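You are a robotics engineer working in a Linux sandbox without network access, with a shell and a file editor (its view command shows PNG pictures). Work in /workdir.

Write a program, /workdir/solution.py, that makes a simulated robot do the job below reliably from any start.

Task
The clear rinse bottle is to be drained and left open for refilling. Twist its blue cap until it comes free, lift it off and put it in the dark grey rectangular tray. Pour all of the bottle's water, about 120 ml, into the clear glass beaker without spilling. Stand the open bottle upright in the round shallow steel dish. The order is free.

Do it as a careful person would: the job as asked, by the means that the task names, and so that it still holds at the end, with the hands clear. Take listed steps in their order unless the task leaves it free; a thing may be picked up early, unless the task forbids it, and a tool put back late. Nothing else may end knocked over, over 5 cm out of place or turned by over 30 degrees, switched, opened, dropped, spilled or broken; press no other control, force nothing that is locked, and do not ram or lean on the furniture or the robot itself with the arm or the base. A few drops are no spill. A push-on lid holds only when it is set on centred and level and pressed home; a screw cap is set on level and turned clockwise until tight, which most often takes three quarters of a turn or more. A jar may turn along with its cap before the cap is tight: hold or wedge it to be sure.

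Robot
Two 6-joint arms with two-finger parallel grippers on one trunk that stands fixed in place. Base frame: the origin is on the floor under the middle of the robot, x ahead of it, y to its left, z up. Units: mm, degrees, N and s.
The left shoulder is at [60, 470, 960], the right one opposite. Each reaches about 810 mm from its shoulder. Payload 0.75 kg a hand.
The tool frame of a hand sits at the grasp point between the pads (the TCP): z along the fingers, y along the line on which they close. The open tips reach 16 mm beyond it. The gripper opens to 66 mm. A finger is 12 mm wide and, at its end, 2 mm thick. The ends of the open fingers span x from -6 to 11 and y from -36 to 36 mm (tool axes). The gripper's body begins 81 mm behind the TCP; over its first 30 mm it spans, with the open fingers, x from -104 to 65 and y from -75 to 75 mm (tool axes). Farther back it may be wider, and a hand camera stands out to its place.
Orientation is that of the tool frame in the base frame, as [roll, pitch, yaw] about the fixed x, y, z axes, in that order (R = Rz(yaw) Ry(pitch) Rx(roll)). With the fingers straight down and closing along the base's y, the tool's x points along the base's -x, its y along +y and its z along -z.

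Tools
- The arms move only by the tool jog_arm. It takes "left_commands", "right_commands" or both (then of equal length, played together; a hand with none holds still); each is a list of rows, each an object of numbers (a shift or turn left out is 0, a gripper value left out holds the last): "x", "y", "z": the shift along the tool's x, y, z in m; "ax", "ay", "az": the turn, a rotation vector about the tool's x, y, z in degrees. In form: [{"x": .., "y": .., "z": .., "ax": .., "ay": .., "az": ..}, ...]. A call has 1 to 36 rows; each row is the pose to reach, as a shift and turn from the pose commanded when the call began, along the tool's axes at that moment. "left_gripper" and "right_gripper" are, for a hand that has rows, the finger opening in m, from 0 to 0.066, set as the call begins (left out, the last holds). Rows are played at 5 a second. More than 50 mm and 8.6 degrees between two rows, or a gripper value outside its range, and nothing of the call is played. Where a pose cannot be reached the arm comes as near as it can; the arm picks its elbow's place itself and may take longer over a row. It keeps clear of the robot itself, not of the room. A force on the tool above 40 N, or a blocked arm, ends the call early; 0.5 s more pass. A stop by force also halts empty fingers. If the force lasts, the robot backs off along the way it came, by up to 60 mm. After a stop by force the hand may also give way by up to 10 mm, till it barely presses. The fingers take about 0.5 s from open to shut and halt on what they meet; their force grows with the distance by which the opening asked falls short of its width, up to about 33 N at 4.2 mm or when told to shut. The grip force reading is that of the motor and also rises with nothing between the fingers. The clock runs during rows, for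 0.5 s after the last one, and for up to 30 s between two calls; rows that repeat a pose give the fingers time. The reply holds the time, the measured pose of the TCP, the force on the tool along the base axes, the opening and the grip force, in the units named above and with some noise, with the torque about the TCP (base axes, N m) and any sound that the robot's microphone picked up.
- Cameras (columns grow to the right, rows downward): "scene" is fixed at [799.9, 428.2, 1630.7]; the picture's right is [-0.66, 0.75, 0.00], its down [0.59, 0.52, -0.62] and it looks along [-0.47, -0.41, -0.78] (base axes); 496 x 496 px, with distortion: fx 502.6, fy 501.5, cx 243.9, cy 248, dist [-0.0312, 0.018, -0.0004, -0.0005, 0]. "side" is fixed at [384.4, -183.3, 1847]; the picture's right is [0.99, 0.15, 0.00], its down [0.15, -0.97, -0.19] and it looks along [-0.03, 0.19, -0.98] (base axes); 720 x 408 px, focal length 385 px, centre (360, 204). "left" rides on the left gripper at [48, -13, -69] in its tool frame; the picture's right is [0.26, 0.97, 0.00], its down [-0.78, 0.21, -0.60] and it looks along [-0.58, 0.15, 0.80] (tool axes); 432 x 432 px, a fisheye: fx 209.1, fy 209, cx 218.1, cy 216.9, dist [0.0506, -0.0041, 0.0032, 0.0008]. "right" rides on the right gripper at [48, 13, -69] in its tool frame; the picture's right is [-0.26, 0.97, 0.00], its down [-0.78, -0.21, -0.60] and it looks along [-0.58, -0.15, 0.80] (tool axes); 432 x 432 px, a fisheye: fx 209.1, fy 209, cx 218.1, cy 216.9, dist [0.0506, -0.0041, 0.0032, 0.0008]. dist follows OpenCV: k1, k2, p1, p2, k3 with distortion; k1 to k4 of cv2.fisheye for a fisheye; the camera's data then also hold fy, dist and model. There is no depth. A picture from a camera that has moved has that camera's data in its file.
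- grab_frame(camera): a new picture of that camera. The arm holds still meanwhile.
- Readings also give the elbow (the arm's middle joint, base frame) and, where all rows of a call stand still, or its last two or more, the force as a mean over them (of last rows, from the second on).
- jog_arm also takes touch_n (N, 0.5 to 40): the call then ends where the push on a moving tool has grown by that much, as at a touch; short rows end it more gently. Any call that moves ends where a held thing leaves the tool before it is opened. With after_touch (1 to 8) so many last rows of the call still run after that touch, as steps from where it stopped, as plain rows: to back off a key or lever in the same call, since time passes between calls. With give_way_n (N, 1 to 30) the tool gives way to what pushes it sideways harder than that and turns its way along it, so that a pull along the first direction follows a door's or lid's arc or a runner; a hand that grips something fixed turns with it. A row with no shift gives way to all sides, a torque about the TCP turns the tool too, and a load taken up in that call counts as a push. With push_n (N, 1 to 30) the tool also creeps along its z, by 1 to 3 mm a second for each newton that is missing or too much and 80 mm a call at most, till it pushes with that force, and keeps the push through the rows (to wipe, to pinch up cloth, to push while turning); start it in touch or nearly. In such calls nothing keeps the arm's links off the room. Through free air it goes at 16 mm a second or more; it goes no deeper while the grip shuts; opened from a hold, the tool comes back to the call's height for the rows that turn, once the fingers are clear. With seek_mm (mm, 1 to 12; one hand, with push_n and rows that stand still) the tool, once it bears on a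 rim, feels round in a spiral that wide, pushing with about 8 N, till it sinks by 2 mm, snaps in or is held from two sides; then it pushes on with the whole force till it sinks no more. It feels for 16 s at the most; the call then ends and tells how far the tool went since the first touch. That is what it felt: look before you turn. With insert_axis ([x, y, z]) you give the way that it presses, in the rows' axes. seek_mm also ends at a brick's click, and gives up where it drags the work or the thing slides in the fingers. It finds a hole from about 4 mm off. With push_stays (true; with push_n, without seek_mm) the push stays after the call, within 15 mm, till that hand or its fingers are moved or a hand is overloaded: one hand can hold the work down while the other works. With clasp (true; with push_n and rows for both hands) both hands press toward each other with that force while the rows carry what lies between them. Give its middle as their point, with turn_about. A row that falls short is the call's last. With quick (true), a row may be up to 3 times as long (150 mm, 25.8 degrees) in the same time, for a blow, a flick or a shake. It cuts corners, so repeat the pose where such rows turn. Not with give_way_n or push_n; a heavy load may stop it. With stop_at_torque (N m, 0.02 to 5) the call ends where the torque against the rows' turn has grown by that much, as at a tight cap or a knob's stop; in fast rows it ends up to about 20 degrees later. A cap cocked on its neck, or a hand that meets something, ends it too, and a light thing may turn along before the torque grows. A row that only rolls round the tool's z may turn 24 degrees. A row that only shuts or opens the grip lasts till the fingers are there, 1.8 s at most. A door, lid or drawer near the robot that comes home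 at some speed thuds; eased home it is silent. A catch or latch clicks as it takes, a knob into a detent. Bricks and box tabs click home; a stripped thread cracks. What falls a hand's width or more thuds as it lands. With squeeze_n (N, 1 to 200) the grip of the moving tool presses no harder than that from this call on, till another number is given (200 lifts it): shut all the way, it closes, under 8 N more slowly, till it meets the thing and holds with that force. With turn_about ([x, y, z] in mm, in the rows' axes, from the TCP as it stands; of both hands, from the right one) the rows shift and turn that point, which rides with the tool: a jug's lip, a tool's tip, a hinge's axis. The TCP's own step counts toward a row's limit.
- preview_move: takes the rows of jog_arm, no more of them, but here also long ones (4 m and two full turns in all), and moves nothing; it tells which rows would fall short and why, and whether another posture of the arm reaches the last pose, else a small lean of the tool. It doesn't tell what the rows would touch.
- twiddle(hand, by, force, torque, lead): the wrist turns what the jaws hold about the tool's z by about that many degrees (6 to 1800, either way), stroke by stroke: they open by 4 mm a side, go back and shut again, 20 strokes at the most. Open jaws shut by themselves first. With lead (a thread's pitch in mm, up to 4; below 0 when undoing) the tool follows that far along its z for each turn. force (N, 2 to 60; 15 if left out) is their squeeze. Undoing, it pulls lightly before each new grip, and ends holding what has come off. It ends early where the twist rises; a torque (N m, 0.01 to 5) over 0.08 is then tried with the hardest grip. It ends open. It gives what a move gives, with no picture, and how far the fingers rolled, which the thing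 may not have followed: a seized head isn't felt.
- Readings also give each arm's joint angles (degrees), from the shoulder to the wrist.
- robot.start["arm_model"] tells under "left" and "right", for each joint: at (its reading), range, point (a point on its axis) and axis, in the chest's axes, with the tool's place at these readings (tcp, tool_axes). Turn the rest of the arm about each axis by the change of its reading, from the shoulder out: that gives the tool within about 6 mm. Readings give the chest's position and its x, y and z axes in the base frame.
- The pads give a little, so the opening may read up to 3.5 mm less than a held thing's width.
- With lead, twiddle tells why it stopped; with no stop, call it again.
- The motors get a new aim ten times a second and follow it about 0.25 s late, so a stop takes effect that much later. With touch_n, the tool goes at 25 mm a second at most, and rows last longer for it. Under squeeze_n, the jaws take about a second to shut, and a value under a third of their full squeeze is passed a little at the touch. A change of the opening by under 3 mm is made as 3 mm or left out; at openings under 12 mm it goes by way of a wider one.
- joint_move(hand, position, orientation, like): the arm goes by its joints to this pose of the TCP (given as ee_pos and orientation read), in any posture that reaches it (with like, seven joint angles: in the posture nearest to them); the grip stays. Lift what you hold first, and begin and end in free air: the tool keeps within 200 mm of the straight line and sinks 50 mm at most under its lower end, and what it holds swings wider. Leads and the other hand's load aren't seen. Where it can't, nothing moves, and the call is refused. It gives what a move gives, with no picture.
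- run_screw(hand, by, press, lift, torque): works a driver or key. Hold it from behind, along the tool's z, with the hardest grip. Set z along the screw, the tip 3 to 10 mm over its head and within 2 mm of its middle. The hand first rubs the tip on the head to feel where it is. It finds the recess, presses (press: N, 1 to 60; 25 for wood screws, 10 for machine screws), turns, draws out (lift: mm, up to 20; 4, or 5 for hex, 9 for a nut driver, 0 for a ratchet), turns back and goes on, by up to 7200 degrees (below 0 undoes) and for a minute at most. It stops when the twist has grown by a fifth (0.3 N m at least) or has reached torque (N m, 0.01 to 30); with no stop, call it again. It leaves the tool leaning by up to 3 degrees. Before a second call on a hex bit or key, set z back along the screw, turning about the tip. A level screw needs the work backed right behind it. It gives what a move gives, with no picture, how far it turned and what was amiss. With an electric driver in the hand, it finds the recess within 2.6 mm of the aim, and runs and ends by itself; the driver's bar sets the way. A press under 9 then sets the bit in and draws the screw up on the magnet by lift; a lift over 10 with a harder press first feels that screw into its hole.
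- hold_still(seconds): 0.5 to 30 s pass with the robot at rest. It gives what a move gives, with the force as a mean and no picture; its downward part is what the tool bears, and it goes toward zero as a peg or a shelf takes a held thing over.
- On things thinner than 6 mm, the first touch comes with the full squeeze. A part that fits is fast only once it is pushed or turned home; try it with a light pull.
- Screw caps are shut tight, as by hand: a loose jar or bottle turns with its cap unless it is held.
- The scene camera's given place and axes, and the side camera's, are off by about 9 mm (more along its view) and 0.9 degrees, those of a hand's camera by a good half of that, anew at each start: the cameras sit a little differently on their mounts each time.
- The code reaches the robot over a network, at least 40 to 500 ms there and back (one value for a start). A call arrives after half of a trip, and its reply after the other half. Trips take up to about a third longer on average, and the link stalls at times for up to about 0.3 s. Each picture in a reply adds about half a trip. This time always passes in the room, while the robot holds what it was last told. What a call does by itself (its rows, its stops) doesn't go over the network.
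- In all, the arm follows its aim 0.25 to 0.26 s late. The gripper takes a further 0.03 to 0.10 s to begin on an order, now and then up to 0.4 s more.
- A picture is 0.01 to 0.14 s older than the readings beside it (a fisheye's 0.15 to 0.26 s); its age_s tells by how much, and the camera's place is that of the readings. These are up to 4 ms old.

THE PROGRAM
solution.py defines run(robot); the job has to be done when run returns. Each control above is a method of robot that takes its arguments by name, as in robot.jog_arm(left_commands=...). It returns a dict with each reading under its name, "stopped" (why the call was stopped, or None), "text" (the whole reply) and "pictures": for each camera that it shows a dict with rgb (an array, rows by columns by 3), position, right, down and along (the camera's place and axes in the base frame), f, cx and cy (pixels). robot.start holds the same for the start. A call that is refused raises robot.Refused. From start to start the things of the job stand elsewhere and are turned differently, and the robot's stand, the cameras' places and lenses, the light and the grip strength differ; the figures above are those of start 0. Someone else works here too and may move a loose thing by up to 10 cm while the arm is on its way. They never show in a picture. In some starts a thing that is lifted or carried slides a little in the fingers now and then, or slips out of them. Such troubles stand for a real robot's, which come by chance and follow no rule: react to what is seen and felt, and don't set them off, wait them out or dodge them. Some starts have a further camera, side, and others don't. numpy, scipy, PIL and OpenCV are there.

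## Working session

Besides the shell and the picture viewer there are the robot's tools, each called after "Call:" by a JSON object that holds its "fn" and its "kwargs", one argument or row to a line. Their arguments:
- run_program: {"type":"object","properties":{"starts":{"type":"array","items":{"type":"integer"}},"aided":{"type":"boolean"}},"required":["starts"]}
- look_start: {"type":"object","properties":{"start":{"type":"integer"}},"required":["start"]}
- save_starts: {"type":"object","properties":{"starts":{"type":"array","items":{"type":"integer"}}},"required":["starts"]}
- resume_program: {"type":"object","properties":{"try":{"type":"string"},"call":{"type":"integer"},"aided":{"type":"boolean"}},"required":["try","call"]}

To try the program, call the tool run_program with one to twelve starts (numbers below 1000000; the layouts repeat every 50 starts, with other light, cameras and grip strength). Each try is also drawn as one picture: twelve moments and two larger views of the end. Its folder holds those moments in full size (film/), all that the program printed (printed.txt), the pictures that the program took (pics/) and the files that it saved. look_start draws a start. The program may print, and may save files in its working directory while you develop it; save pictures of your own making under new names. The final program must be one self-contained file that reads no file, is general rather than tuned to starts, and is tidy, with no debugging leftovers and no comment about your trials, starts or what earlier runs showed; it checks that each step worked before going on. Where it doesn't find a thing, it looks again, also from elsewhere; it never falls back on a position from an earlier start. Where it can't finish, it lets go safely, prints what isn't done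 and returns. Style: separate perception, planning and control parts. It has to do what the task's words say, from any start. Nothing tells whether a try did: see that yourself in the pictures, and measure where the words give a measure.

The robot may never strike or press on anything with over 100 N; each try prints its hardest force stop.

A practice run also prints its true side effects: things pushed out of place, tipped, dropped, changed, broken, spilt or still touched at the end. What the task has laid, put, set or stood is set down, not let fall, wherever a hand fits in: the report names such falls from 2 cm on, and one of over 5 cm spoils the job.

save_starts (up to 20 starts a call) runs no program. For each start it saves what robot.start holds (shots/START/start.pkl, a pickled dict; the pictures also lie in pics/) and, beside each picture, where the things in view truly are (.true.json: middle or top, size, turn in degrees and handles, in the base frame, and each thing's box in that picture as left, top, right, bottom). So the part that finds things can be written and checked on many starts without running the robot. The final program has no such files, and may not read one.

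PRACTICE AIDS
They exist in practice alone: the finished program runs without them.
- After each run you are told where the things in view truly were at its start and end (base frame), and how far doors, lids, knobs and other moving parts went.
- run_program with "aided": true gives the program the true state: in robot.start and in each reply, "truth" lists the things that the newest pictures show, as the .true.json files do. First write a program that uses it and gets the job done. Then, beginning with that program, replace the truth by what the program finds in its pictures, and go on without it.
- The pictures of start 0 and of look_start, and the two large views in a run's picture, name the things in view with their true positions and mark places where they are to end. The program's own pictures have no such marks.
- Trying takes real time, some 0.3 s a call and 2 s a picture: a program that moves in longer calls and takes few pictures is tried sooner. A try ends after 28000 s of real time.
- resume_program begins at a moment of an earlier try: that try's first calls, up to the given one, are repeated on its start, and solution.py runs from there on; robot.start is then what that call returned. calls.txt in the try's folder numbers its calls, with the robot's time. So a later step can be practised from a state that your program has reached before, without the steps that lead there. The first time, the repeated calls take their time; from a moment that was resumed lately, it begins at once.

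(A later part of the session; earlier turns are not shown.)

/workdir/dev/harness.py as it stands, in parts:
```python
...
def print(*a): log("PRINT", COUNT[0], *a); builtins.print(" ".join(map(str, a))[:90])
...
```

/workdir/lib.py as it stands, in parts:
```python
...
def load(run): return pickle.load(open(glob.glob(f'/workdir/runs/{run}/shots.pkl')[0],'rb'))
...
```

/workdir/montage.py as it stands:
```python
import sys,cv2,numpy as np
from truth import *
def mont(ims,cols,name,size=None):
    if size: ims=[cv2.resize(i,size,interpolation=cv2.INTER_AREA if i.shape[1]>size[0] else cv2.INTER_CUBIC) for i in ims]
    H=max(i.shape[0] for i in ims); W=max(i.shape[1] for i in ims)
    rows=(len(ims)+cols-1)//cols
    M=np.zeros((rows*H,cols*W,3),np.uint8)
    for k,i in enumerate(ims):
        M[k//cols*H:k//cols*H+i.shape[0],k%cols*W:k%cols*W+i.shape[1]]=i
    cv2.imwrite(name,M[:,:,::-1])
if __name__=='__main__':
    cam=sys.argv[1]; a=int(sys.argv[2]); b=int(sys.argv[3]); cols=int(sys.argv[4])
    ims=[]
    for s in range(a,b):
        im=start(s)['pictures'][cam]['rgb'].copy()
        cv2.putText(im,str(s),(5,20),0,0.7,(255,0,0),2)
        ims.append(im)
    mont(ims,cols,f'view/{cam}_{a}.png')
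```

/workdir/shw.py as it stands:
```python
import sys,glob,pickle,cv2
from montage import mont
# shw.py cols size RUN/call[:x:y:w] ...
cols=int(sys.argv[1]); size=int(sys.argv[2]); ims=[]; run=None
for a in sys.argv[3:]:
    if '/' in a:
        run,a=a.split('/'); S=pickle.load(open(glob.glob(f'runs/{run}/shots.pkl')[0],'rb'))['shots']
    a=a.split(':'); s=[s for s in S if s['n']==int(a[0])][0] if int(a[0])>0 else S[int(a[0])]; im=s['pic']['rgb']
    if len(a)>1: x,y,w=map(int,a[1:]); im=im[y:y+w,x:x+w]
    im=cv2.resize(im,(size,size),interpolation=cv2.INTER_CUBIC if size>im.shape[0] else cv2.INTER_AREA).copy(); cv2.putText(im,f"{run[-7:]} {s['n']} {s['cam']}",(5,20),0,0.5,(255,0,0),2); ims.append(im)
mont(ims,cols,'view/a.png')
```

```bash
cd /workdir && awk '/STEP take_bottle/{f=1} f' runs/030_start90/log.txt | sed 's/  */ /g' | cut -c1-230 | head -90
```

```text
STEP take_bottle 20 30.9
# 21 joint_move 32.1 l n0 p[371.8 173.7 1061.5] q[45.1 7.8 0.0 80.4 -3.3 83.1 25.1] F[2.2 -2.1 5.8] w66.0 g0.1 
# 22 grab_frame left 
 seen 22 capped bottle [387.5 159.7 909.6] q0.86 shown1.00 sur 0.1 0.4 -> [387.3 160. 909.5] err [1.3 0. ]
 seen 22 beaker [342. -25.7 875.3] q0.90 shown1.00 sur 0.0 0.5 -> [341.7 -26.5 874.9] err [-1.3 0.5]
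# 23 joint_move 35.7 l n0 p[324.7 221.4 1034.7] q[42.9 -25.7 0.0 150.6 -1.6 -20.5 4.3] F[9.1 -9.3 0.2] w66.0 g0.0 
# 24 jog_arm 38.4 l n10 p[323.7 225.7 981.2] q[42.9 -15.0 0.0 156.8 0.1 -37.8 2.7] F[1.9 0.9 -3.7] w66.0 g0.1 
 miss [-0.1 0.6 -0.5] [0.1 0.3 0. ] at [321.8 222.1 989. ]
# 25 grab_frame left 
 seen 25 capped bottle [390.7 158. 908.6] q0.88 shown1.00 sur 0.6 1.2 -> [389. 159.1 909.3] err [ 3. -0.9]
# 26 jog_arm 41.7 l n9 p[359.9 195.5 947.4] q[42.8 1.2 0.0 149.3 1.0 -45.9 2.1] F[3.3 -0.2 -9.8] w66.0 g0.1 
 miss [-0. 1.2 -2.7] [0.4 0.3 0.4] at [356.4 191.3 956.8]
# 27 jog_arm 43.4 l n5 p[360.9 194.4 954.7] q[42.5 0.4 0.0 149.1 0.0 -46.1 2.7] F[-3.6 2.9 -0.2] w66.0 g0.0 
 miss [0.5 0.1 4.9] [-0.5 -0.5 -0. ] at [356.9 190.2 964.4]
# 28 jog_arm 45.0 l n5 p[360.2 193.4 950.4] q[42.6 1.0 0.0 149.1 -0.2 -46.0 2.8] F[-2.4 0.5 -3.3] w66.0 g0.0 
 miss [-0.3 -0.8 0.3] [-0. 0. -0.3] at [356.1 189.3 959.8]
# 29 grab_frame left 
 seen 29 capped bottle [389.4 158.9 909.8] q0.71 shown1.00 sur 0.3 0.5 -> [389.2 159. 909.4] err [ 3.2 -1. ]
# 30 jog_arm 47.9 l n8 p[400.3 157.5 940.0] q[42.8 10.1 0.0 138.3 0.7 -44.1 2.4] F[-1.9 3.5 2.9] w66.0 g0.0 
 miss [-0.1 0.4 0.4] [0.1 0.2 0.2] at [396.4 152.5 949.9]
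# 31 grab_frame left 
 seen 31 capped bottle [391. 158.2 910. ] q0.81 shown1.00 sur 0.3 1.0 -> [390. 158.6 909.4] err [ 4. -1.4]
# 32 jog_arm 51.1 l n9 p[409.5 150.0 902.8] q[42.6 19.0 0.0 136.1 0.4 -50.8 2.7] F[-1.0 2.2 -4.4] w66.0 g0.1 
 miss [ 0.4 0.9 -2. ] [0.1 0.3 0.2] at [406. 144.7 912.5]
# 33 jog_arm 52.7 l n5 p[408.7 148.9 903.3] q[42.7 19.0 0.0 136.1 0.1 -50.9 2.6] F[-3.9 2.8 1.7] w66.0 g0.1 
 miss [-0.7 -0.3 -1.7] [ 0.2 0. -0.2] at [404.9 143.5 912.8]
# 34 jog_arm 54.4 l n5 p[409.0 149.2 903.9] q[42.7 19.0 0.0 136.1 0.3 -50.9 2.5] F[0.0 2.3 -4.4] w66.0 g0.0 
 miss [-0.3 0.1 -1.7] [ 0.2 0. -0. ] at [405.3 143.9 912.8]
# 35 grab_frame left 
 confirm blue 1.0
# 36 jog_arm 58.5 l n16 p[408.7 150.4 847.1] q[42.7 30.9 0.0 134.7 0.5 -61.3 2.3] F[-2.7 1.7 -4.9] w66.0 g0.0 
 miss [-0. 0.5 -0.7] [0.3 0.1 0.1] at [405.6 144.3 856.7]
# 37 jog_arm 59.9 l n3 p[407.7 148.8 846.9] q[42.7 30.9 0.0 134.7 -0.1 -61.2 2.5] F[-2.3 0.3 0.1] w62.1 g33.2 
 TRUTH 37 lab bottle table [386. 160. 848.] -> left [ 13.5 -3.3 -22.6] tilt 0 w 62.1 66.0
# 38 jog_arm 64.2 l n18 p[408.8 145.3 970.9] q[42.9 6.5 0.0 134.3 -0.5 -36.9 2.9] F[2.1 -4.0 -2.1] w61.4 g31.1 
 miss [ 0.3 -2.9 4. ] [-0.3 -0.4 -0.3] at [404.6 140.1 980.3]
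STEP unscrew 38 64.2
# 39 jog_arm 69.9 l n25 p[370.2 -148.4 965.4] q[63.4 38.7 0.0 79.6 0.4 -14.1 2.4] F[-2.5 3.7 -5.4] w60.3 g26.7 
 TRUTH 39 lab bottle left [ 13.5 -3.3 -22.6] -> left [ 21.6 -3.2 -28. ] tilt 6 w 60.3 66.0
 miss [-1.4 -1.1 1.4] [-0.1 -0.2 -0.3] at [ 363.8 -152.4 977.2]
# 40 joint_move 71.9 r n0 p[330.5 -150.4 1115.2] q[50.3 13.3 0.0 61.9 -1.3 104.3 -64.5] F[-11.9 -16.3 -13.3] w66.0 g0.2 
# 41 grab_frame right 
 refit capped bottle q1.00 miss [ 8.4 -3.1 -5.5] left over [ 0.5 -0.4 -0.6] mouth [-46.2 -0. -45.5] slid 6.7
# 42 jog_arm 74.7 r n8 p[344.5 -118.3 1069.5] q[53.2 21.1 0.0 59.3 -5.1 101.7 -62.3] F[-9.0 -12.7 -11.4] w66.0 g0.0 
 miss [ 0.3 -1.7 1.3] [ 0. 0. -0.3] at [ 343.7 -119.7 1071.1]
# 43 jog_arm 76.3 r n5 p[344.1 -116.2 1068.0] q[53.4 21.4 0.0 59.2 -5.1 101.6 -62.4] F[0.9 2.7 0.1] w66.0 g0.0 
 miss [-0.2 0.2 -0.5] [-0. 0.1 0. ] at [ 343.2 -117.8 1069.2]
# 44 grab_frame right 
 refit capped bottle q1.00 miss [ 0.9 -0.6 -1.2] left over [ 0. -0.3 -0.1] mouth [-45.4 -0. -46.7] slid 6.7
# 45 jog_arm 78.6 r n5 p[341.7 -114.2 1067.5] q[54.3 21.8 0.0 58.7 -6.1 102.1 -61.9] F[-9.1 -10.3 -10.8] w66.0 g0.1 
 miss [-1.7 1.2 -0.2] [-0.1 -0.1 0.3] at [ 340.5 -115.3 1068.9]
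# 46 jog_arm 80.3 r n5 p[342.8 -114.6 1068.2] q[54.1 21.8 0.0 58.6 -6.1 102.1 -61.9] F[-6.7 -7.2 -8.6] w66.0 g0.0 
 miss [-0.3 0.4 0.3] [-0. -0.1 0.1] at [ 341.9 -116.1 1069.4]
# 47 jog_arm 83.1 r n10 p[346.2 -119.2 1033.8] q[53.5 20.5 0.0 67.3 -6.1 94.6 -61.6] F[2.4 2.7 0.9] w66.0 g0.0 
 miss [ 1.3 -0.8 0.2] [ 0.1 -0.2 -0.2] at [ 345. -120.3 1034.6]
# 48 jog_arm 85.9 r n11 p[344.4 -118.0 1035.2] q[53.6 20.4 0.0 66.9 -5.9 94.9 -27.3] F[7.1 10.5 8.5] w66.0 g0.1 
 miss [0.2 0.2 3. ] [ 0.3 -0.1 0.6] at [ 343.9 -119.3 1037.4]
# 49 jog_arm 87.4 r n3 p[341.9 -114.0 1035.7] q[54.3 20.4 0.0 67.0 -6.2 94.5 -29.6] F[3.3 10.6 4.7] w46.0 g32.4 
# 50 jog_arm 91.4 r n17 p[347.7 -120.4 1036.2] q[53.3 20.4 0.0 66.9 -6.4 94.9 -96.5] F[3.3 -3.0 1.0] w45.5 g31.8 
 miss [ 6. -6.2 0.6] [-0.2 -0.2 -4.1] at [ 347.1 -121.9 1037.6]
# 51 jog_arm 92.9 r n3 p[349.5 -121.8 1036.6] q[53.3 20.4 0.0 66.9 -6.9 94.9 -98.7] F[4.9 -3.1 0.6] w57.3 g0.0 
# 52 jog_arm 96.9 r n17 p[344.2 -121.5 1035.3] q[53.8 19.5 0.0 68.5 -6.8 94.0 -26.7] F[-1.1 -4.8 -2.0] w57.5 g0.1 
 miss [ 1.2 -2.7 0.8] [-0.2 -0.2 0.4] at [ 343.2 -122.8 1036.5]
# 53 jog_arm 98.4 r n3 p[344.4 -122.2 1036.1] q[53.8 19.5 0.0 68.3 -6.9 94.3 -26.7] F[-2.5 -4.8 0.3] w44.2 g32.8 
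 TRUTH 53 lab bottle left [ 21.6 -3.2 -28. ] -> left [ 25.4 0.6 -29.4] tilt 6 w 59.8 44.2
# 54 jog_arm 102.5 r n17 p[345.7 -121.4 1036.4] q[53.6 19.5 0.0 68.3 -6.8 93.9 -94.7] F[-0.5 -0.7 0.7] w43.9 g32.1 
 miss [ 1.8 0.3 -0.1] [ 0.5 -0.3 -2.1] at [ 345.1 -123. 1037.5]
# 55 jog_arm 103.7 r n3 p[346.6 -122.6 1036.9] q[53.5 19.5 0.0 68.3 -6.9 94.0 -96.1] F[0.4 -1.8 -2.7] w58.2 g0.3 
# 56 jog_arm 107.8 r n17 p[344.0 -121.1 1035.4] q[53.9 20.4 0.0 67.1 -6.9 95.6 -26.8] F[10.0 9.3 6.5] w58.0 g0.0 
 miss [ 2.2 -1.7 -1.8] [-0.7 0.1 0.6] at [ 343. -122.4 1036.9]
# 57 jog_arm 109.2 r n3 p[344.6 -121.4 1035.4] q[53.9 20.4 0.0 67.1 -7.1 95.5 -26.6] F[3.6 1.9 1.1] w43.2 g32.6 
# 58 jog_arm 113.4 r n17 p[345.5 -121.0 1035.7] q[53.8 20.4 0.0 67.1 -7.1 95.3 -96.4] F[-2.4 -2.3 0.2] w43.2 g33.3 
 miss [ 1. 0.1 -0. ] [ 0.2 -0.1 -0.3] at [ 344.8 -122.5 1036.9]
# 59 jog_arm 114.8 r n3 p[346.2 -121.7 1035.9] q[53.8 20.3 0.0 67.1 -7.2 95.3 -96.4] F[0.8 0.8 -0.1] w58.2 g0.5 
# 60 jog_arm 118.9 r n17 p[339.7 -117.2 1036.6] q[54.5 19.8 0.0 67.7 -6.5 94.7 -26.0] F[8.5 13.4 7.9] w58.4 g1.1 
 miss [-1.7 2.3 -0.5] [0.1 0.1 0.5] at [ 338.5 -118.3 1038.2]
# 61 jog_arm 120.3 r n3 p[340.2 -117.5 1037.3] q[54.6 19.7 0.0 67.8 -7.0 94.6 -26.8] F[-3.7 -4.8 -0.1] w40.7 g33.3 
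# 62 jog_arm 124.4 r n17 p[343.5 -120.6 1038.0] q[54.1 19.7 0.0 67.7 -7.2 94.8 -95.3] F[0.8 -2.4 1.0] w35.9 g31.1 
 miss [ 3.4 -3.2 0.6] [-0.1 -0.2 -2. ] at [ 342.6 -122.1 1039.3]
# 63 jog_arm 125.9 r n3 p[345.6 -122.6 1038.0] q[53.9 19.7 0.0 67.7 -7.6 94.8 -95.9] F[6.3 0.8 0.3] w57.7 g0.0 
# 64 jog_arm 130.1 r n17 p[340.0 -119.5 1039.0] q[54.3 19.3 0.0 68.1 -6.6 94.6 -25.7] F[-1.1 -3.5 -2.6] w58.0 g0.6 
 miss [-0. 0.3 0.6] [ 0.2 -0. 0.1] at [ 339. -120.8 1040.1]
# 65 jog_arm 131.5 r n3 p[338.6 -118.7 1039.3] q[54.6 19.3 0.0 68.0 -6.8 94.8 -26.6] F[-7.0 -8.4 -2.9] w39.8 g33.1 
# 66 jog_arm 136.2 r n17 p[348.5 -125.1 1041.4] q[53.7 19.2 0.0 67.9 -8.2 94.5 -96.7] F[3.7 7.4 5.0] w0.0 g26.3 NOTE ['stopped in row 17 (right hand): the held thing left the tool; the commanded pose is now the measured one']
REFUSED joint_move joint_move was refused: it found no way there; nothing moved
PRINT 66 unscrew: joint_move was refused: it found no way there; nothing moved
STEP recover 66 136.2
# 67 hold_still 137.9 
# 68 jog_arm 139.8 r n3 p[348.7 -125.0 1041.0] q[53.7 19.2 0.0 68.0 -8.2 94.4 -96.7] F[4.3 6.4 4.6] w29.9 g0.1 
# 69 jog_arm 142.8 r n11 p[346.9 -127.7 1110.1] q[53.7 20.5 0.0 52.5 -8.7 107.3 -98.4] F[-0.6 -0.3 -2.1] w29.9 g0.2 
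```

View /workdir/runs/030_start90/film.png

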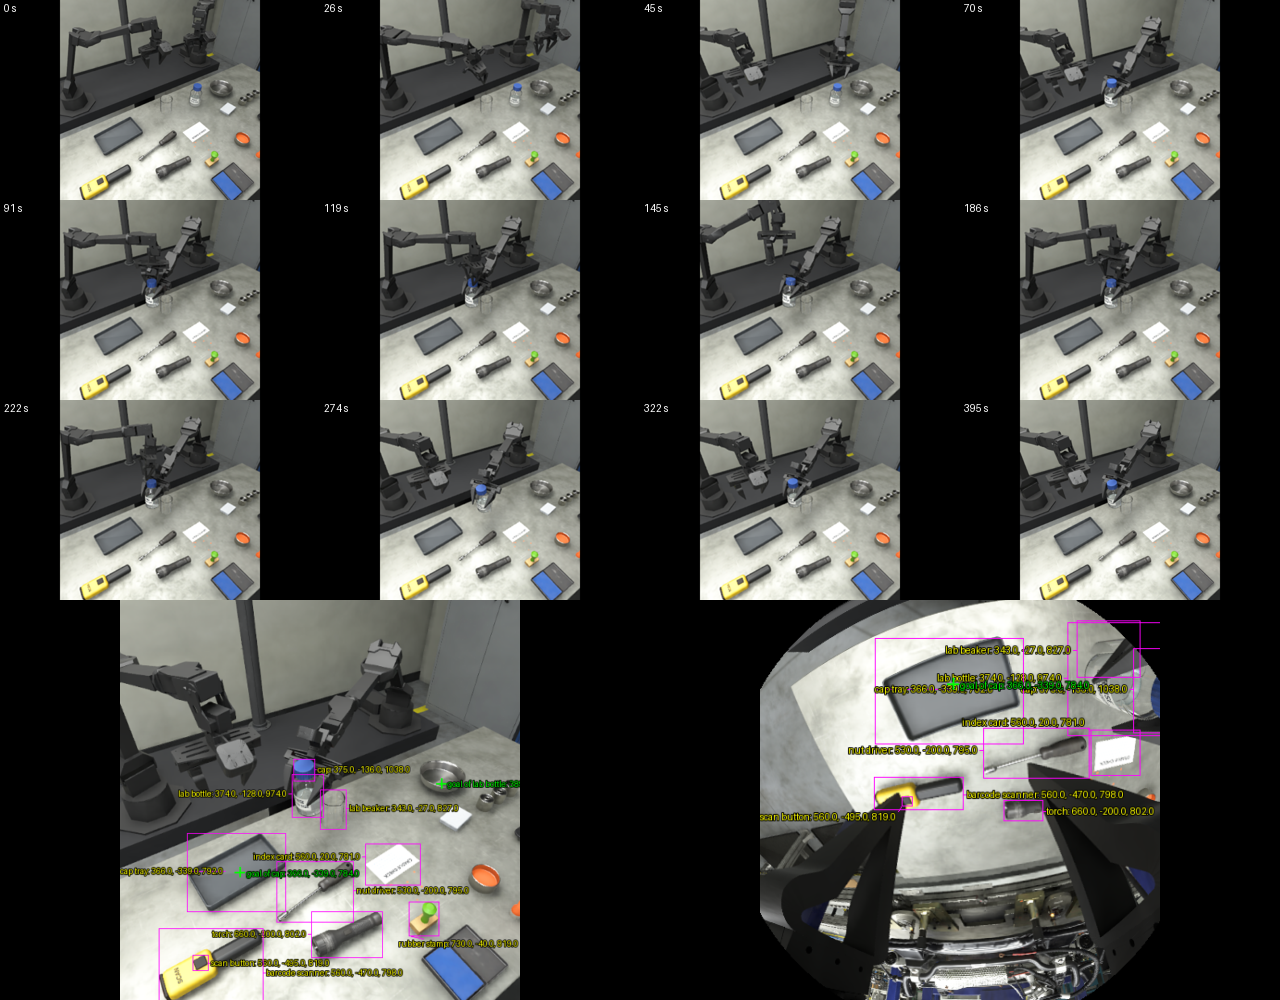

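```bash
cd /workdir && awk '/^# 69 /{f=1} f' runs/030_start90/log.txt | grep -v "  miss " | sed 's/  */ /g; s/the force on the tool passed its limit/FORCE/; s/(the readings are from after the stop)//' | cut -c1-210 | head -84
```

```text
# 69 jog_arm 142.8 r n11 p[346.9 -127.7 1110.1] q[53.7 20.5 0.0 52.5 -8.7 107.3 -98.4] F[-0.6 -0.3 -2.1] w29.9 g0.2 
 FOLD 69 right 42 9.0 [ 0. -13.3 0. 21.4 0. -8.1 0. ]
# 70 jog_arm 145.0 r n8 p[318.7 -165.6 1167.5] q[53.8 12.7 0.0 52.5 -9.1 113.9 -99.6] F[1.6 2.6 2.0] w29.9 g0.0 
# 71 jog_arm 147.3 r n8 p[330.2 -150.4 1115.3] q[53.7 12.7 0.0 63.1 -8.5 103.3 -98.1] F[-4.8 -5.0 -6.9] w29.9 g0.0 
# 72 jog_arm 149.3 r n7 p[307.0 -181.7 1161.2] q[53.8 6.1 0.0 63.1 -8.9 108.6 -98.6] F[2.7 2.4 0.9] w29.9 g0.1 
# 73 jog_arm 151.6 r n8 p[314.8 -172.9 1108.8] q[53.8 6.1 0.0 73.4 -8.7 99.2 -98.3] F[0.5 1.0 -1.5] w29.9 g0.1 
# 74 joint_move 153.9 r n0 p[405.2 -328.1 1095.9] q[23.0 3.5 0.0 78.9 -1.2 98.1 23.2] F[13.6 6.1 5.1] w29.9 g0.1 
# 75 jog_arm 155.4 r n3 p[405.0 -328.3 1095.9] q[23.0 3.4 0.0 79.0 -1.1 98.1 23.4] F[12.9 6.0 5.2] w66.0 g0.0 
# 76 jog_arm 157.2 l n6 p[346.3 -158.1 960.1] q[65.6 38.7 0.0 79.8 1.9 -12.8 -1.3] F[6.3 -9.9 -4.1] w59.6 g31.5 
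# 77 jog_arm 159.9 l n10 p[344.4 -191.1 972.8] q[66.8 43.0 0.0 65.1 -1.5 3.1 3.4] F[-0.5 0.9 -4.7] w59.6 g31.6 
# 78 jog_arm 164.9 l n21 p[368.7 -92.7 967.0] q[62.1 29.1 0.0 91.3 18.4 -9.1 -16.3] F[10.1 -19.4 -8.7] w59.6 g31.3 
# 79 jog_arm 169.5 l n20 p[463.0 148.3 987.4] q[38.9 7.6 0.0 122.5 2.1 -20.1 -0.7] F[3.1 -3.9 -5.3] w59.6 g31.9 
STEP unscrew 79 169.5
# 80 jog_arm 175.7 l n27 p[364.6 -158.0 962.9] q[64.2 39.4 0.0 74.6 1.4 -3.8 0.5] F[2.8 -7.1 -1.8] w59.6 g31.2 
# 81 jog_arm 177.5 l n6 p[369.0 -155.4 962.3] q[63.7 39.4 0.0 74.9 2.1 -4.1 -0.3] F[5.5 -12.4 -2.7] w59.6 g31.3 
# 82 jog_arm 179.2 l n5 p[371.4 -153.8 962.0] q[63.6 39.3 0.0 74.8 5.1 -3.7 -3.1] F[8.2 -10.1 -3.5] w59.6 g30.9 
# 83 joint_move 181.1 r n0 p[326.3 -155.6 1108.4] q[50.1 10.4 0.0 67.4 -0.8 100.4 -64.0] F[-11.6 -14.4 -11.5] w66.0 g0.1 
# 84 grab_frame right 
 refit capped bottle q0.93 miss [ 6.7 -1.9 -9.6] left over [ 0.2 -1.3 -0.8] mouth [-38.8 -0. -58.8] slid 9.2
# 85 jog_arm 184.2 r n9 p[339.7 -114.2 1065.0] q[55.0 21.2 0.0 60.2 -7.4 101.0 -60.7] F[0.6 0.4 0.4] w66.0 g0.0 
# 86 grab_frame right 
 refit capped bottle q1.00 miss [-0.5 -1.6 -1. ] left over [-0. -1.2 -0.1] mouth [-39.2 -0. -59.7] slid 9.2
# 87 jog_arm 186.4 r n5 p[339.0 -114.3 1067.1] q[55.2 21.2 0.0 59.8 -7.8 101.5 -60.6] F[-4.4 -6.7 -5.5] w66.0 g0.1 
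# 88 jog_arm 188.0 r n5 p[338.9 -113.0 1064.6] q[55.3 21.5 0.0 59.8 -7.7 101.4 -60.6] F[2.1 3.8 -0.7] w66.0 g0.0 
# 89 jog_arm 190.7 r n10 p[342.8 -118.4 1037.1] q[54.7 19.6 0.0 68.0 -7.9 94.2 -60.1] F[1.5 0.5 5.3] w66.0 g0.0 
# 90 jog_arm 192.6 r n6 p[342.8 -118.5 1036.6] q[54.7 19.7 0.0 68.1 -8.0 94.1 -60.2] F[1.0 -2.7 4.9] w66.0 g0.0 
# 91 jog_arm 194.4 r n6 p[342.7 -118.5 1035.3] q[54.7 19.8 0.0 68.1 -8.0 94.1 -60.4] F[-5.1 -11.6 0.1] w66.0 g0.1 
# 92 jog_arm 197.4 r n11 p[348.2 -123.5 1034.0] q[54.0 19.7 0.0 68.6 -8.4 93.8 -26.1] F[4.9 -5.1 10.9] w66.0 g0.2 
# 93 jog_arm 199.2 r n3 p[348.2 -122.7 1033.9] q[54.3 19.7 0.0 68.6 -9.1 93.7 -26.8] F[-0.2 -9.7 4.3] w40.7 g32.8 
# 94 jog_arm 203.3 r n17 p[356.3 -131.4 1034.5] q[53.2 19.7 0.0 68.6 -9.9 94.0 -94.7] F[3.8 -7.3 4.9] w37.3 g32.5 
# 95 jog_arm 204.8 r n3 p[356.2 -131.9 1034.6] q[53.2 19.7 0.0 68.6 -9.8 94.1 -94.6] F[-5.8 -8.5 -6.0] w58.2 g0.1 NOTE ["right hand out of reach, approached as far as the arm can: row 1 (row 1: the arm can't ta
# 96 jog_arm 208.9 r n17 p[348.7 -125.5 1030.1] q[54.2 19.6 0.0 69.6 -9.5 93.2 -21.8] F[6.3 -8.5 9.3] w58.2 g0.0 
 TRUTH 96 lab bottle left [ 25.4 0.6 -29.4] -> left [ 29.9 1.4 -30.7] tilt 5 w 58.9 58.2
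# 97 jog_arm 210.5 r n3 p[351.2 -128.3 1030.7] q[54.3 19.5 0.0 69.7 -10.7 93.3 -22.2] F[5.3 -9.2 8.3] w31.3 g32.3 
PRINT 97 unscrew: the cap is not between the fingers
STEP recover 97 210.5
# 98 hold_still 212.2 
# 99 jog_arm 214.5 r n3 p[351.3 -128.9 1031.2] q[54.3 19.5 0.0 69.8 -10.8 93.4 -23.2] F[2.6 3.0 5.6] w66.0 g0.0 
# 100 jog_arm 217.3 r n11 p[346.5 -124.8 1080.5] q[55.3 22.2 0.0 56.2 -11.8 105.9 -22.1] F[-2.9 -4.8 -2.1] w66.0 g0.1 
 FOLD 100 right 45 9.0 [ 0. -11. 0. 17.7 0. -6.6 0. ]
# 101 jog_arm 219.4 r n7 p[323.2 -146.5 1119.4] q[56.5 17.1 0.0 56.4 -12.7 111.3 -19.3] F[6.8 10.1 9.6] w66.0 g0.1 
# 102 jog_arm 221.7 r n8 p[330.1 -141.3 1072.2] q[56.1 17.0 0.0 65.8 -12.0 102.4 -18.1] F[1.7 2.3 2.2] w66.0 g0.2 
# 103 jog_arm 223.7 r n7 p[305.7 -161.9 1109.7] q[57.6 12.0 0.0 65.9 -12.9 108.1 -15.0] F[-2.5 -4.5 -4.3] w66.0 g0.0 
# 104 jog_arm 226.0 r n8 p[314.7 -158.2 1067.1] q[56.6 11.9 0.0 74.3 -12.1 99.2 -17.7] F[4.4 6.0 4.8] w66.0 g0.1 
# 105 joint_move 227.5 r n0 p[404.9 -323.8 1088.2] q[23.5 4.2 0.0 79.4 -1.0 97.8 23.0] F[17.1 7.7 9.3] w66.0 g0.0 
# 106 jog_arm 228.7 r n3 p[404.8 -324.0 1088.1] q[23.4 4.2 0.0 79.5 -0.9 97.8 23.0] F[16.6 7.9 8.0] w66.0 g0.1 
# 107 jog_arm 230.5 l n6 p[366.2 -155.9 968.7] q[64.0 38.6 0.0 74.4 5.5 -2.3 -4.7] F[1.5 -3.2 -3.5] w59.1 g29.4 
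# 108 jog_arm 233.8 l n13 p[375.8 -190.9 982.6] q[64.5 46.8 0.0 52.0 -0.9 19.1 2.3] F[-1.5 4.1 -6.6] w59.1 g29.7 
PRINT 108 recover: the left wrist would have to flip on its way
STEP recover 108 233.8
# 109 hold_still 235.5 
# 110 jog_arm 236.7 r n3 p[404.3 -324.6 1088.0] q[23.4 4.0 0.0 79.7 -0.9 97.7 23.0] F[9.8 5.2 4.4] w66.0 g0.1 
# 111 joint_move 237.5 r n0 p[404.3 -324.6 1088.0] q[23.4 4.0 0.0 79.7 -0.9 97.7 23.0] F[9.4 4.7 4.5] w66.0 g0.1 
# 112 jog_arm 238.9 r n3 p[404.2 -324.7 1088.1] q[23.3 4.0 0.0 79.7 -0.9 97.7 23.0] F[4.9 4.1 0.7] w66.0 g0.0 
 FOLD 112 left 41 9.0 [ 0. -13.8 0. 22.3 0. -8.5 0. ]
# 113 jog_arm 240.2 l n8 p[368.8 -190.2 976.8] q[65.0 46.8 0.0 51.8 -1.1 21.5 1.6] F[-2.3 4.5 0.3] w59.1 g28.9 NOTE ['stopped in row 4 (left hand): FORCE at 40 N ; the commanded pose is now the measured one']
# 114 joint_move 241.1 l n0 p[375.6 -187.8 977.7] q[64.4 46.8 0.0 51.8 -0.6 21.2 1.0] F[3.4 -9.5 -6.3] w59.1 g29.6 
PRINT 114 recover: the left arm was stopped in row 4 (left hand): FORCE at 40 N 
STEP recover 114 241.1
# 115 hold_still 242.7 
# 116 jog_arm 244.1 r n3 p[404.4 -324.8 1088.9] q[23.3 4.0 0.0 79.6 -0.9 97.7 23.2] F[-2.5 -1.0 -2.8] w66.0 g0.1 
# 117 joint_move 244.9 r n0 p[404.4 -324.8 1088.9] q[23.3 4.0 0.0 79.6 -0.9 97.7 23.2] F[6.1 3.9 2.2] w66.0 g0.0 
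# 118 jog_arm 246.2 r n3 p[404.4 -324.8 1089.0] q[23.3 3.9 0.0 79.6 -0.9 97.7 23.2] F[6.2 3.0 2.0] w66.0 g0.1 
 FOLD 118 left 41 9.0 [ 0. -13.9 0. 22.5 0. -8.5 0. ]
# 119 jog_arm 247.5 l n8 p[380.1 -181.5 974.4] q[63.9 46.7 0.0 51.6 -0.3 23.5 0.7] F[-0.3 -2.3 0.9] w59.1 g29.3 NOTE ['stopped in row 4 (left hand): FORCE at 40 N ; the commanded pose is now the measured one']
# 120 joint_move 248.3 l n0 p[386.2 -179.4 975.2] q[63.3 46.7 0.0 51.6 0.0 23.1 0.4] F[1.5 -5.4 -5.8] w59.1 g29.2 
PRINT 120 recover: the left arm was stopped in row 4 (left hand): FORCE at 40 N 
STEP unscrew 120 248.3
# 121 jog_arm 249.6 l n10 p[396.0 -170.0 966.7] q[62.2 46.1 0.0 54.3 1.1 21.1 0.4] F[-12.3 22.6 -5.9] w59.1 g30.0 NOTE ['stopped in row 3 (left hand): FORCE at 40 N ; the commanded pose is now the measured one'
# 122 joint_move 250.4 l n0 p[401.9 -167.4 967.7] q[61.6 46.1 0.0 54.2 1.8 20.9 -0.3] F[0.5 -2.1 -7.4] w59.1 g29.8 
 FOLD 122 left 43 8.0 [ 1.2 -5.4 0. 12.9 -1.6 -11. 2.9]
# 123 jog_arm 251.7 l n8 p[406.8 -162.1 965.2] q[61.1 46.0 0.0 54.3 1.8 22.1 0.1] F[-2.5 3.1 -0.1] w59.1 g29.7 NOTE ['stopped in row 3 (left hand): FORCE at 40 N ; the commanded pose is now the measured one']
# 124 joint_move 252.6 l n0 p[411.9 -160.0 965.8] q[60.7 46.0 0.0 54.2 1.2 21.9 0.8] F[-0.1 0.6 -7.3] w59.1 g29.5 
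PRINT 124 unscrew: the left arm was stopped in row 3 (left hand): FORCE at 40 N 
STEP recover 124 252.6
# 125 hold_still 254.2 
# 126 jog_arm 255.4 r n3 p[404.7 -325.2 1089.7] q[23.3 3.9 0.0 79.5 -0.8 97.8 23.2] F[-2.6 -1.2 -1.8] w66.0 g0.0 
# 127 joint_move 256.2 r n0 p[404.7 -325.3 1089.7] q[23.3 3.9 0.0 79.5 -0.9 97.8 23.2] F[10.5 4.1 4.6] w66.0 g0.0 
# 128 jog_arm 257.5 r n3 p[404.6 -325.4 1089.7] q[23.3 3.9 0.0 79.5 -0.9 97.8 23.2] F[9.2 4.2 3.1] w66.0 g0.0 
 FOLD 128 left 43 9.0 [ 0. -12.4 0. 20. 0. -7.6 0. ]
# 129 jog_arm 259.0 l n8 p[416.3 -149.8 959.6] q[60.0 45.9 0.0 53.9 0.9 25.7 1.1] F[1.2 -2.3 0.6] w59.1 g29.6 NOTE ['stopped in row 5 (left hand): FORCE at 40 N ; the commanded pose is now the measured one']
# 130 joint_move 259.9 l n0 p[422.3 -147.2 960.1] q[59.4 45.9 0.0 53.8 1.1 25.6 0.9] F[-5.6 7.4 -10.0] w59.1 g29.3 
PRINT 130 recover: the left arm was stopped in row 5 (left hand): FORCE at 40 N 
STEP recover 130 259.9
```

```bash
cd /workdir && python3 shw.py 4 400 030_start90/41 44 84 86 && python3 - <<'E'
import pickle,numpy as np
np.set_printoptions(precision=1,suppress=True,linewidth=200)
d=pickle.load(open('runs/030_start90/shots.pkl','rb'))
for c in d['calls']:
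    if 36<=c['n']<=108 and (c['n']<41 or c['n'] in range(44,70) or c['n'] in range(76,84) or c['n']>88 and c['n']<98):
        t=c['truth']; r=c['read']
        print(c['n'],c['name'][:4],'bottle',t['lab bottle']['centre'],t['lab bottle']['tilt'],round(t['lab bottle']['yaw']),'cap',t['cap']['centre'],round(t['cap']['yaw']),'L',r['left_ee_pos'],r['left_width'],'R',r['right_ee_pos'],r['right_width'])
E
```

```text
36 jog_ bottle [386.0, 160.0, 848.0] 0 37 cap [386.0, 160.0, 909.0] 37 L [408.7, 150.4, 847.1] 66.0 R [399.8, -332.1, 1103.5] 66.0
37 jog_ bottle [384.0, 158.0, 848.0] 0 36 cap [384.0, 158.0, 909.0] 36 L [407.7, 148.8, 846.9] 62.1 R [400.0, -332.1, 1103.3] 66.0
38 jog_ bottle [383.0, 157.0, 970.0] 3 37 cap [381.0, 159.0, 1031.0] 37 L [408.8, 145.3, 970.9] 61.4 R [400.1, -332.2, 1103.1] 66.0
39 jog_ bottle [347.0, -125.0, 962.0] 6 17 cap [344.0, -120.0, 1022.0] 17 L [370.2, -148.4, 965.4] 60.3 R [400.2, -332.2, 1102.9] 66.0
40 join bottle [347.0, -125.0, 962.0] 6 17 cap [344.0, -120.0, 1022.0] 17 L [370.2, -148.5, 965.9] 60.3 R [330.5, -150.4, 1115.2] 66.0
44 grab bottle [347.0, -125.0, 963.0] 6 17 cap [344.0, -120.0, 1023.0] 17 L [370.4, -148.5, 966.5] 60.3 R [344.1, -116.2, 1068.0] 66.0
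45 jog_ bottle [347.0, -125.0, 963.0] 6 17 cap [344.0, -120.0, 1023.0] 17 L [370.3, -148.5, 966.6] 60.3 R [341.7, -114.2, 1067.5] 66.0
46 jog_ bottle [347.0, -125.0, 963.0] 6 17 cap [344.0, -120.0, 1023.0] 17 L [370.3, -148.5, 966.7] 60.3 R [342.8, -114.6, 1068.2] 66.0
47 jog_ bottle [347.0, -125.0, 963.0] 6 17 cap [344.0, -120.0, 1023.0] 17 L [370.3, -148.5, 966.9] 60.3 R [346.2, -119.2, 1033.8] 66.0
48 jog_ bottle [351.0, -124.0, 963.0] 6 18 cap [348.0, -117.0, 1023.0] 18 L [374.3, -146.5, 967.1] 60.3 R [344.4, -118.0, 1035.2] 66.0
49 jog_ bottle [349.0, -123.0, 962.0] 13 19 cap [342.0, -111.0, 1021.0] 19 L [374.1, -146.4, 966.6] 60.5 R [341.9, -114.0, 1035.7] 46.0
50 jog_ bottle [349.0, -122.0, 961.0] 5 16 cap [344.0, -120.0, 1022.0] 83 L [371.9, -147.7, 967.1] 59.8 R [347.7, -120.4, 1036.2] 45.5
51 jog_ bottle [346.0, -124.0, 962.0] 4 17 cap [343.0, -120.0, 1023.0] 83 L [369.7, -148.9, 968.1] 59.8 R [349.5, -121.8, 1036.6] 57.3
52 jog_ bottle [349.0, -122.0, 962.0] 4 17 cap [348.0, -118.0, 1023.0] 84 L [373.8, -146.9, 968.5] 59.8 R [344.2, -121.5, 1035.3] 57.5
53 jog_ bottle [348.0, -123.0, 962.0] 6 17 cap [345.0, -117.0, 1023.0] 82 L [372.2, -147.9, 969.0] 59.8 R [344.4, -122.2, 1036.1] 44.2
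54 jog_ bottle [344.0, -125.0, 962.0] 6 16 cap [340.0, -120.0, 1024.0] 150 L [367.6, -150.2, 969.0] 59.8 R [345.7, -121.4, 1036.4] 43.9
55 jog_ bottle [344.0, -125.0, 962.0] 6 16 cap [341.0, -120.0, 1024.0] 150 L [367.7, -150.2, 969.2] 59.8 R [346.6, -122.6, 1036.9] 58.2
56 jog_ bottle [350.0, -122.0, 963.0] 6 17 cap [348.0, -116.0, 1024.0] 151 L [374.9, -146.5, 969.3] 59.8 R [344.0, -121.1, 1035.4] 58.0
57 jog_ bottle [349.0, -123.0, 962.0] 8 17 cap [346.0, -115.0, 1024.0] 148 L [373.9, -146.8, 969.3] 59.6 R [344.6, -121.4, 1035.4] 43.2
58 jog_ bottle [343.0, -125.0, 962.0] 8 16 cap [338.0, -118.0, 1024.0] -143 L [367.0, -150.2, 969.0] 59.6 R [345.5, -121.0, 1035.7] 43.2
59 jog_ bottle [344.0, -125.0, 962.0] 8 16 cap [339.0, -118.0, 1024.0] -144 L [367.5, -150.0, 969.2] 59.6 R [346.2, -121.7, 1035.9] 58.2
60 jog_ bottle [350.0, -122.0, 962.0] 8 17 cap [346.0, -115.0, 1024.0] -143 L [374.1, -146.9, 969.3] 59.6 R [339.7, -117.2, 1036.6] 58.4
61 jog_ bottle [351.0, -123.0, 961.0] 17 19 cap [343.0, -106.0, 1021.0] -161 L [375.7, -145.9, 969.1] 59.8 R [340.2, -117.5, 1037.3] 40.7
62 jog_ bottle [341.0, -127.0, 961.0] 16 16 cap [329.0, -114.0, 1022.0] -105 L [363.5, -152.0, 969.1] 59.8 R [343.5, -120.6, 1038.0] 35.9
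63 jog_ bottle [343.0, -126.0, 962.0] 16 17 cap [332.0, -113.0, 1023.0] -104 L [366.0, -150.9, 969.4] 59.8 R [345.6, -122.6, 1038.0] 57.7
64 jog_ bottle [350.0, -123.0, 962.0] 15 18 cap [340.0, -109.0, 1023.0] -103 L [373.7, -147.0, 969.8] 59.8 R [340.0, -119.5, 1039.0] 58.0
65 jog_ bottle [352.0, -122.0, 962.0] 17 19 cap [342.0, -106.0, 1022.0] -108 L [376.1, -145.7, 969.6] 59.8 R [338.6, -118.7, 1039.3] 39.8
66 jog_ bottle [336.0, -129.0, 960.0] 17 16 cap [324.0, -114.0, 1021.0] -54 L [358.4, -153.8, 967.5] 59.6 R [348.5, -125.1, 1041.4] 0.0
67 hold bottle [336.0, -129.0, 959.0] 17 16 cap [324.0, -114.0, 1021.0] -54 L [358.4, -153.8, 967.2] 59.6 R [348.5, -125.1, 1041.2] 0.0
68 jog_ bottle [335.0, -129.0, 959.0] 16 16 cap [324.0, -114.0, 1020.0] -54 L [358.3, -153.7, 966.7] 59.6 R [348.7, -125.0, 1041.0] 29.9
69 jog_ bottle [335.0, -129.0, 958.0] 16 16 cap [324.0, -115.0, 1019.0] -54 L [358.3, -153.8, 965.8] 59.6 R [346.9, -127.7, 1110.1] 29.9
76 jog_ bottle [324.0, -132.0, 953.0] 15 15 cap [313.0, -120.0, 1015.0] -56 L [346.3, -158.1, 960.1] 59.6 R [404.7, -328.5, 1095.9] 66.0
77 jog_ bottle [322.0, -164.0, 969.0] 10 13 cap [315.0, -157.0, 1032.0] -57 L [344.4, -191.1, 972.8] 59.6 R [404.7, -328.7, 1095.8] 66.0
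78 jog_ bottle [346.0, -67.0, 963.0] 10 21 cap [336.0, -61.0, 1026.0] -49 L [368.7, -92.7, 967.0] 59.6 R [404.3, -329.1, 1096.1] 66.0
79 jog_ bottle [431.0, 165.0, 981.0] 11 41 cap [419.0, 169.0, 1044.0] -29 L [463.0, 148.3, 987.4] 59.6 R [403.5, -328.9, 1096.4] 66.0
80 jog_ bottle [342.0, -132.0, 958.0] 11 16 cap [334.0, -124.0, 1021.0] -54 L [364.6, -158.0, 962.9] 59.6 R [403.2, -328.9, 1096.8] 66.0
81 jog_ bottle [346.0, -129.0, 958.0] 11 16 cap [338.0, -121.0, 1020.0] -54 L [369.0, -155.4, 962.3] 59.6 R [403.1, -328.9, 1096.9] 66.0
82 jog_ bottle [349.0, -128.0, 957.0] 10 17 cap [340.0, -120.0, 1020.0] -53 L [371.4, -153.8, 962.0] 59.6 R [403.1, -329.2, 1097.1] 66.0
83 join bottle [349.0, -127.0, 957.0] 10 17 cap [340.0, -120.0, 1020.0] -53 L [371.3, -153.7, 961.9] 59.6 R [326.3, -155.6, 1108.4] 66.0
89 jog_ bottle [348.0, -127.0, 957.0] 10 17 cap [339.0, -119.0, 1020.0] -53 L [370.4, -153.4, 961.9] 59.6 R [342.8, -118.4, 1037.1] 66.0
90 jog_ bottle [348.0, -127.0, 957.0] 10 17 cap [339.0, -119.0, 1020.0] -53 L [370.2, -153.3, 961.2] 59.6 R [342.8, -118.5, 1036.6] 66.0
91 jog_ bottle [348.0, -126.0, 955.0] 10 17 cap [339.0, -119.0, 1018.0] -53 L [370.1, -152.7, 960.0] 59.6 R [342.7, -118.5, 1035.3] 66.0
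92 jog_ bottle [357.0, -120.0, 953.0] 9 18 cap [350.0, -113.0, 1016.0] -51 L [380.9, -145.9, 956.8] 59.6 R [348.2, -123.5, 1034.0] 66.0
93 jog_ bottle [357.0, -121.0, 953.0] 10 19 cap [351.0, -112.0, 1016.0] -53 L [381.3, -145.9, 956.8] 59.8 R [348.2, -122.7, 1033.9] 40.7
94 jog_ bottle [346.0, -126.0, 953.0] 4 16 cap [342.0, -124.0, 1017.0] 22 L [368.4, -152.9, 958.0] 59.6 R [356.3, -131.4, 1034.5] 37.3
95 jog_ bottle [345.0, -126.0, 953.0] 3 16 cap [343.0, -123.0, 1018.0] 22 L [368.6, -153.0, 958.4] 59.6 R [356.2, -131.9, 1034.6] 58.2
96 jog_ bottle [358.0, -116.0, 949.0] 5 19 cap [357.0, -110.0, 1013.0] 25 L [384.5, -144.2, 955.9] 58.9 R [348.7, -125.5, 1030.1] 58.2
97 jog_ bottle [359.0, -115.0, 948.0] 6 20 cap [356.0, -109.0, 1012.0] 17 L [385.7, -142.8, 954.9] 59.1 R [351.2, -128.3, 1030.7] 31.3
```

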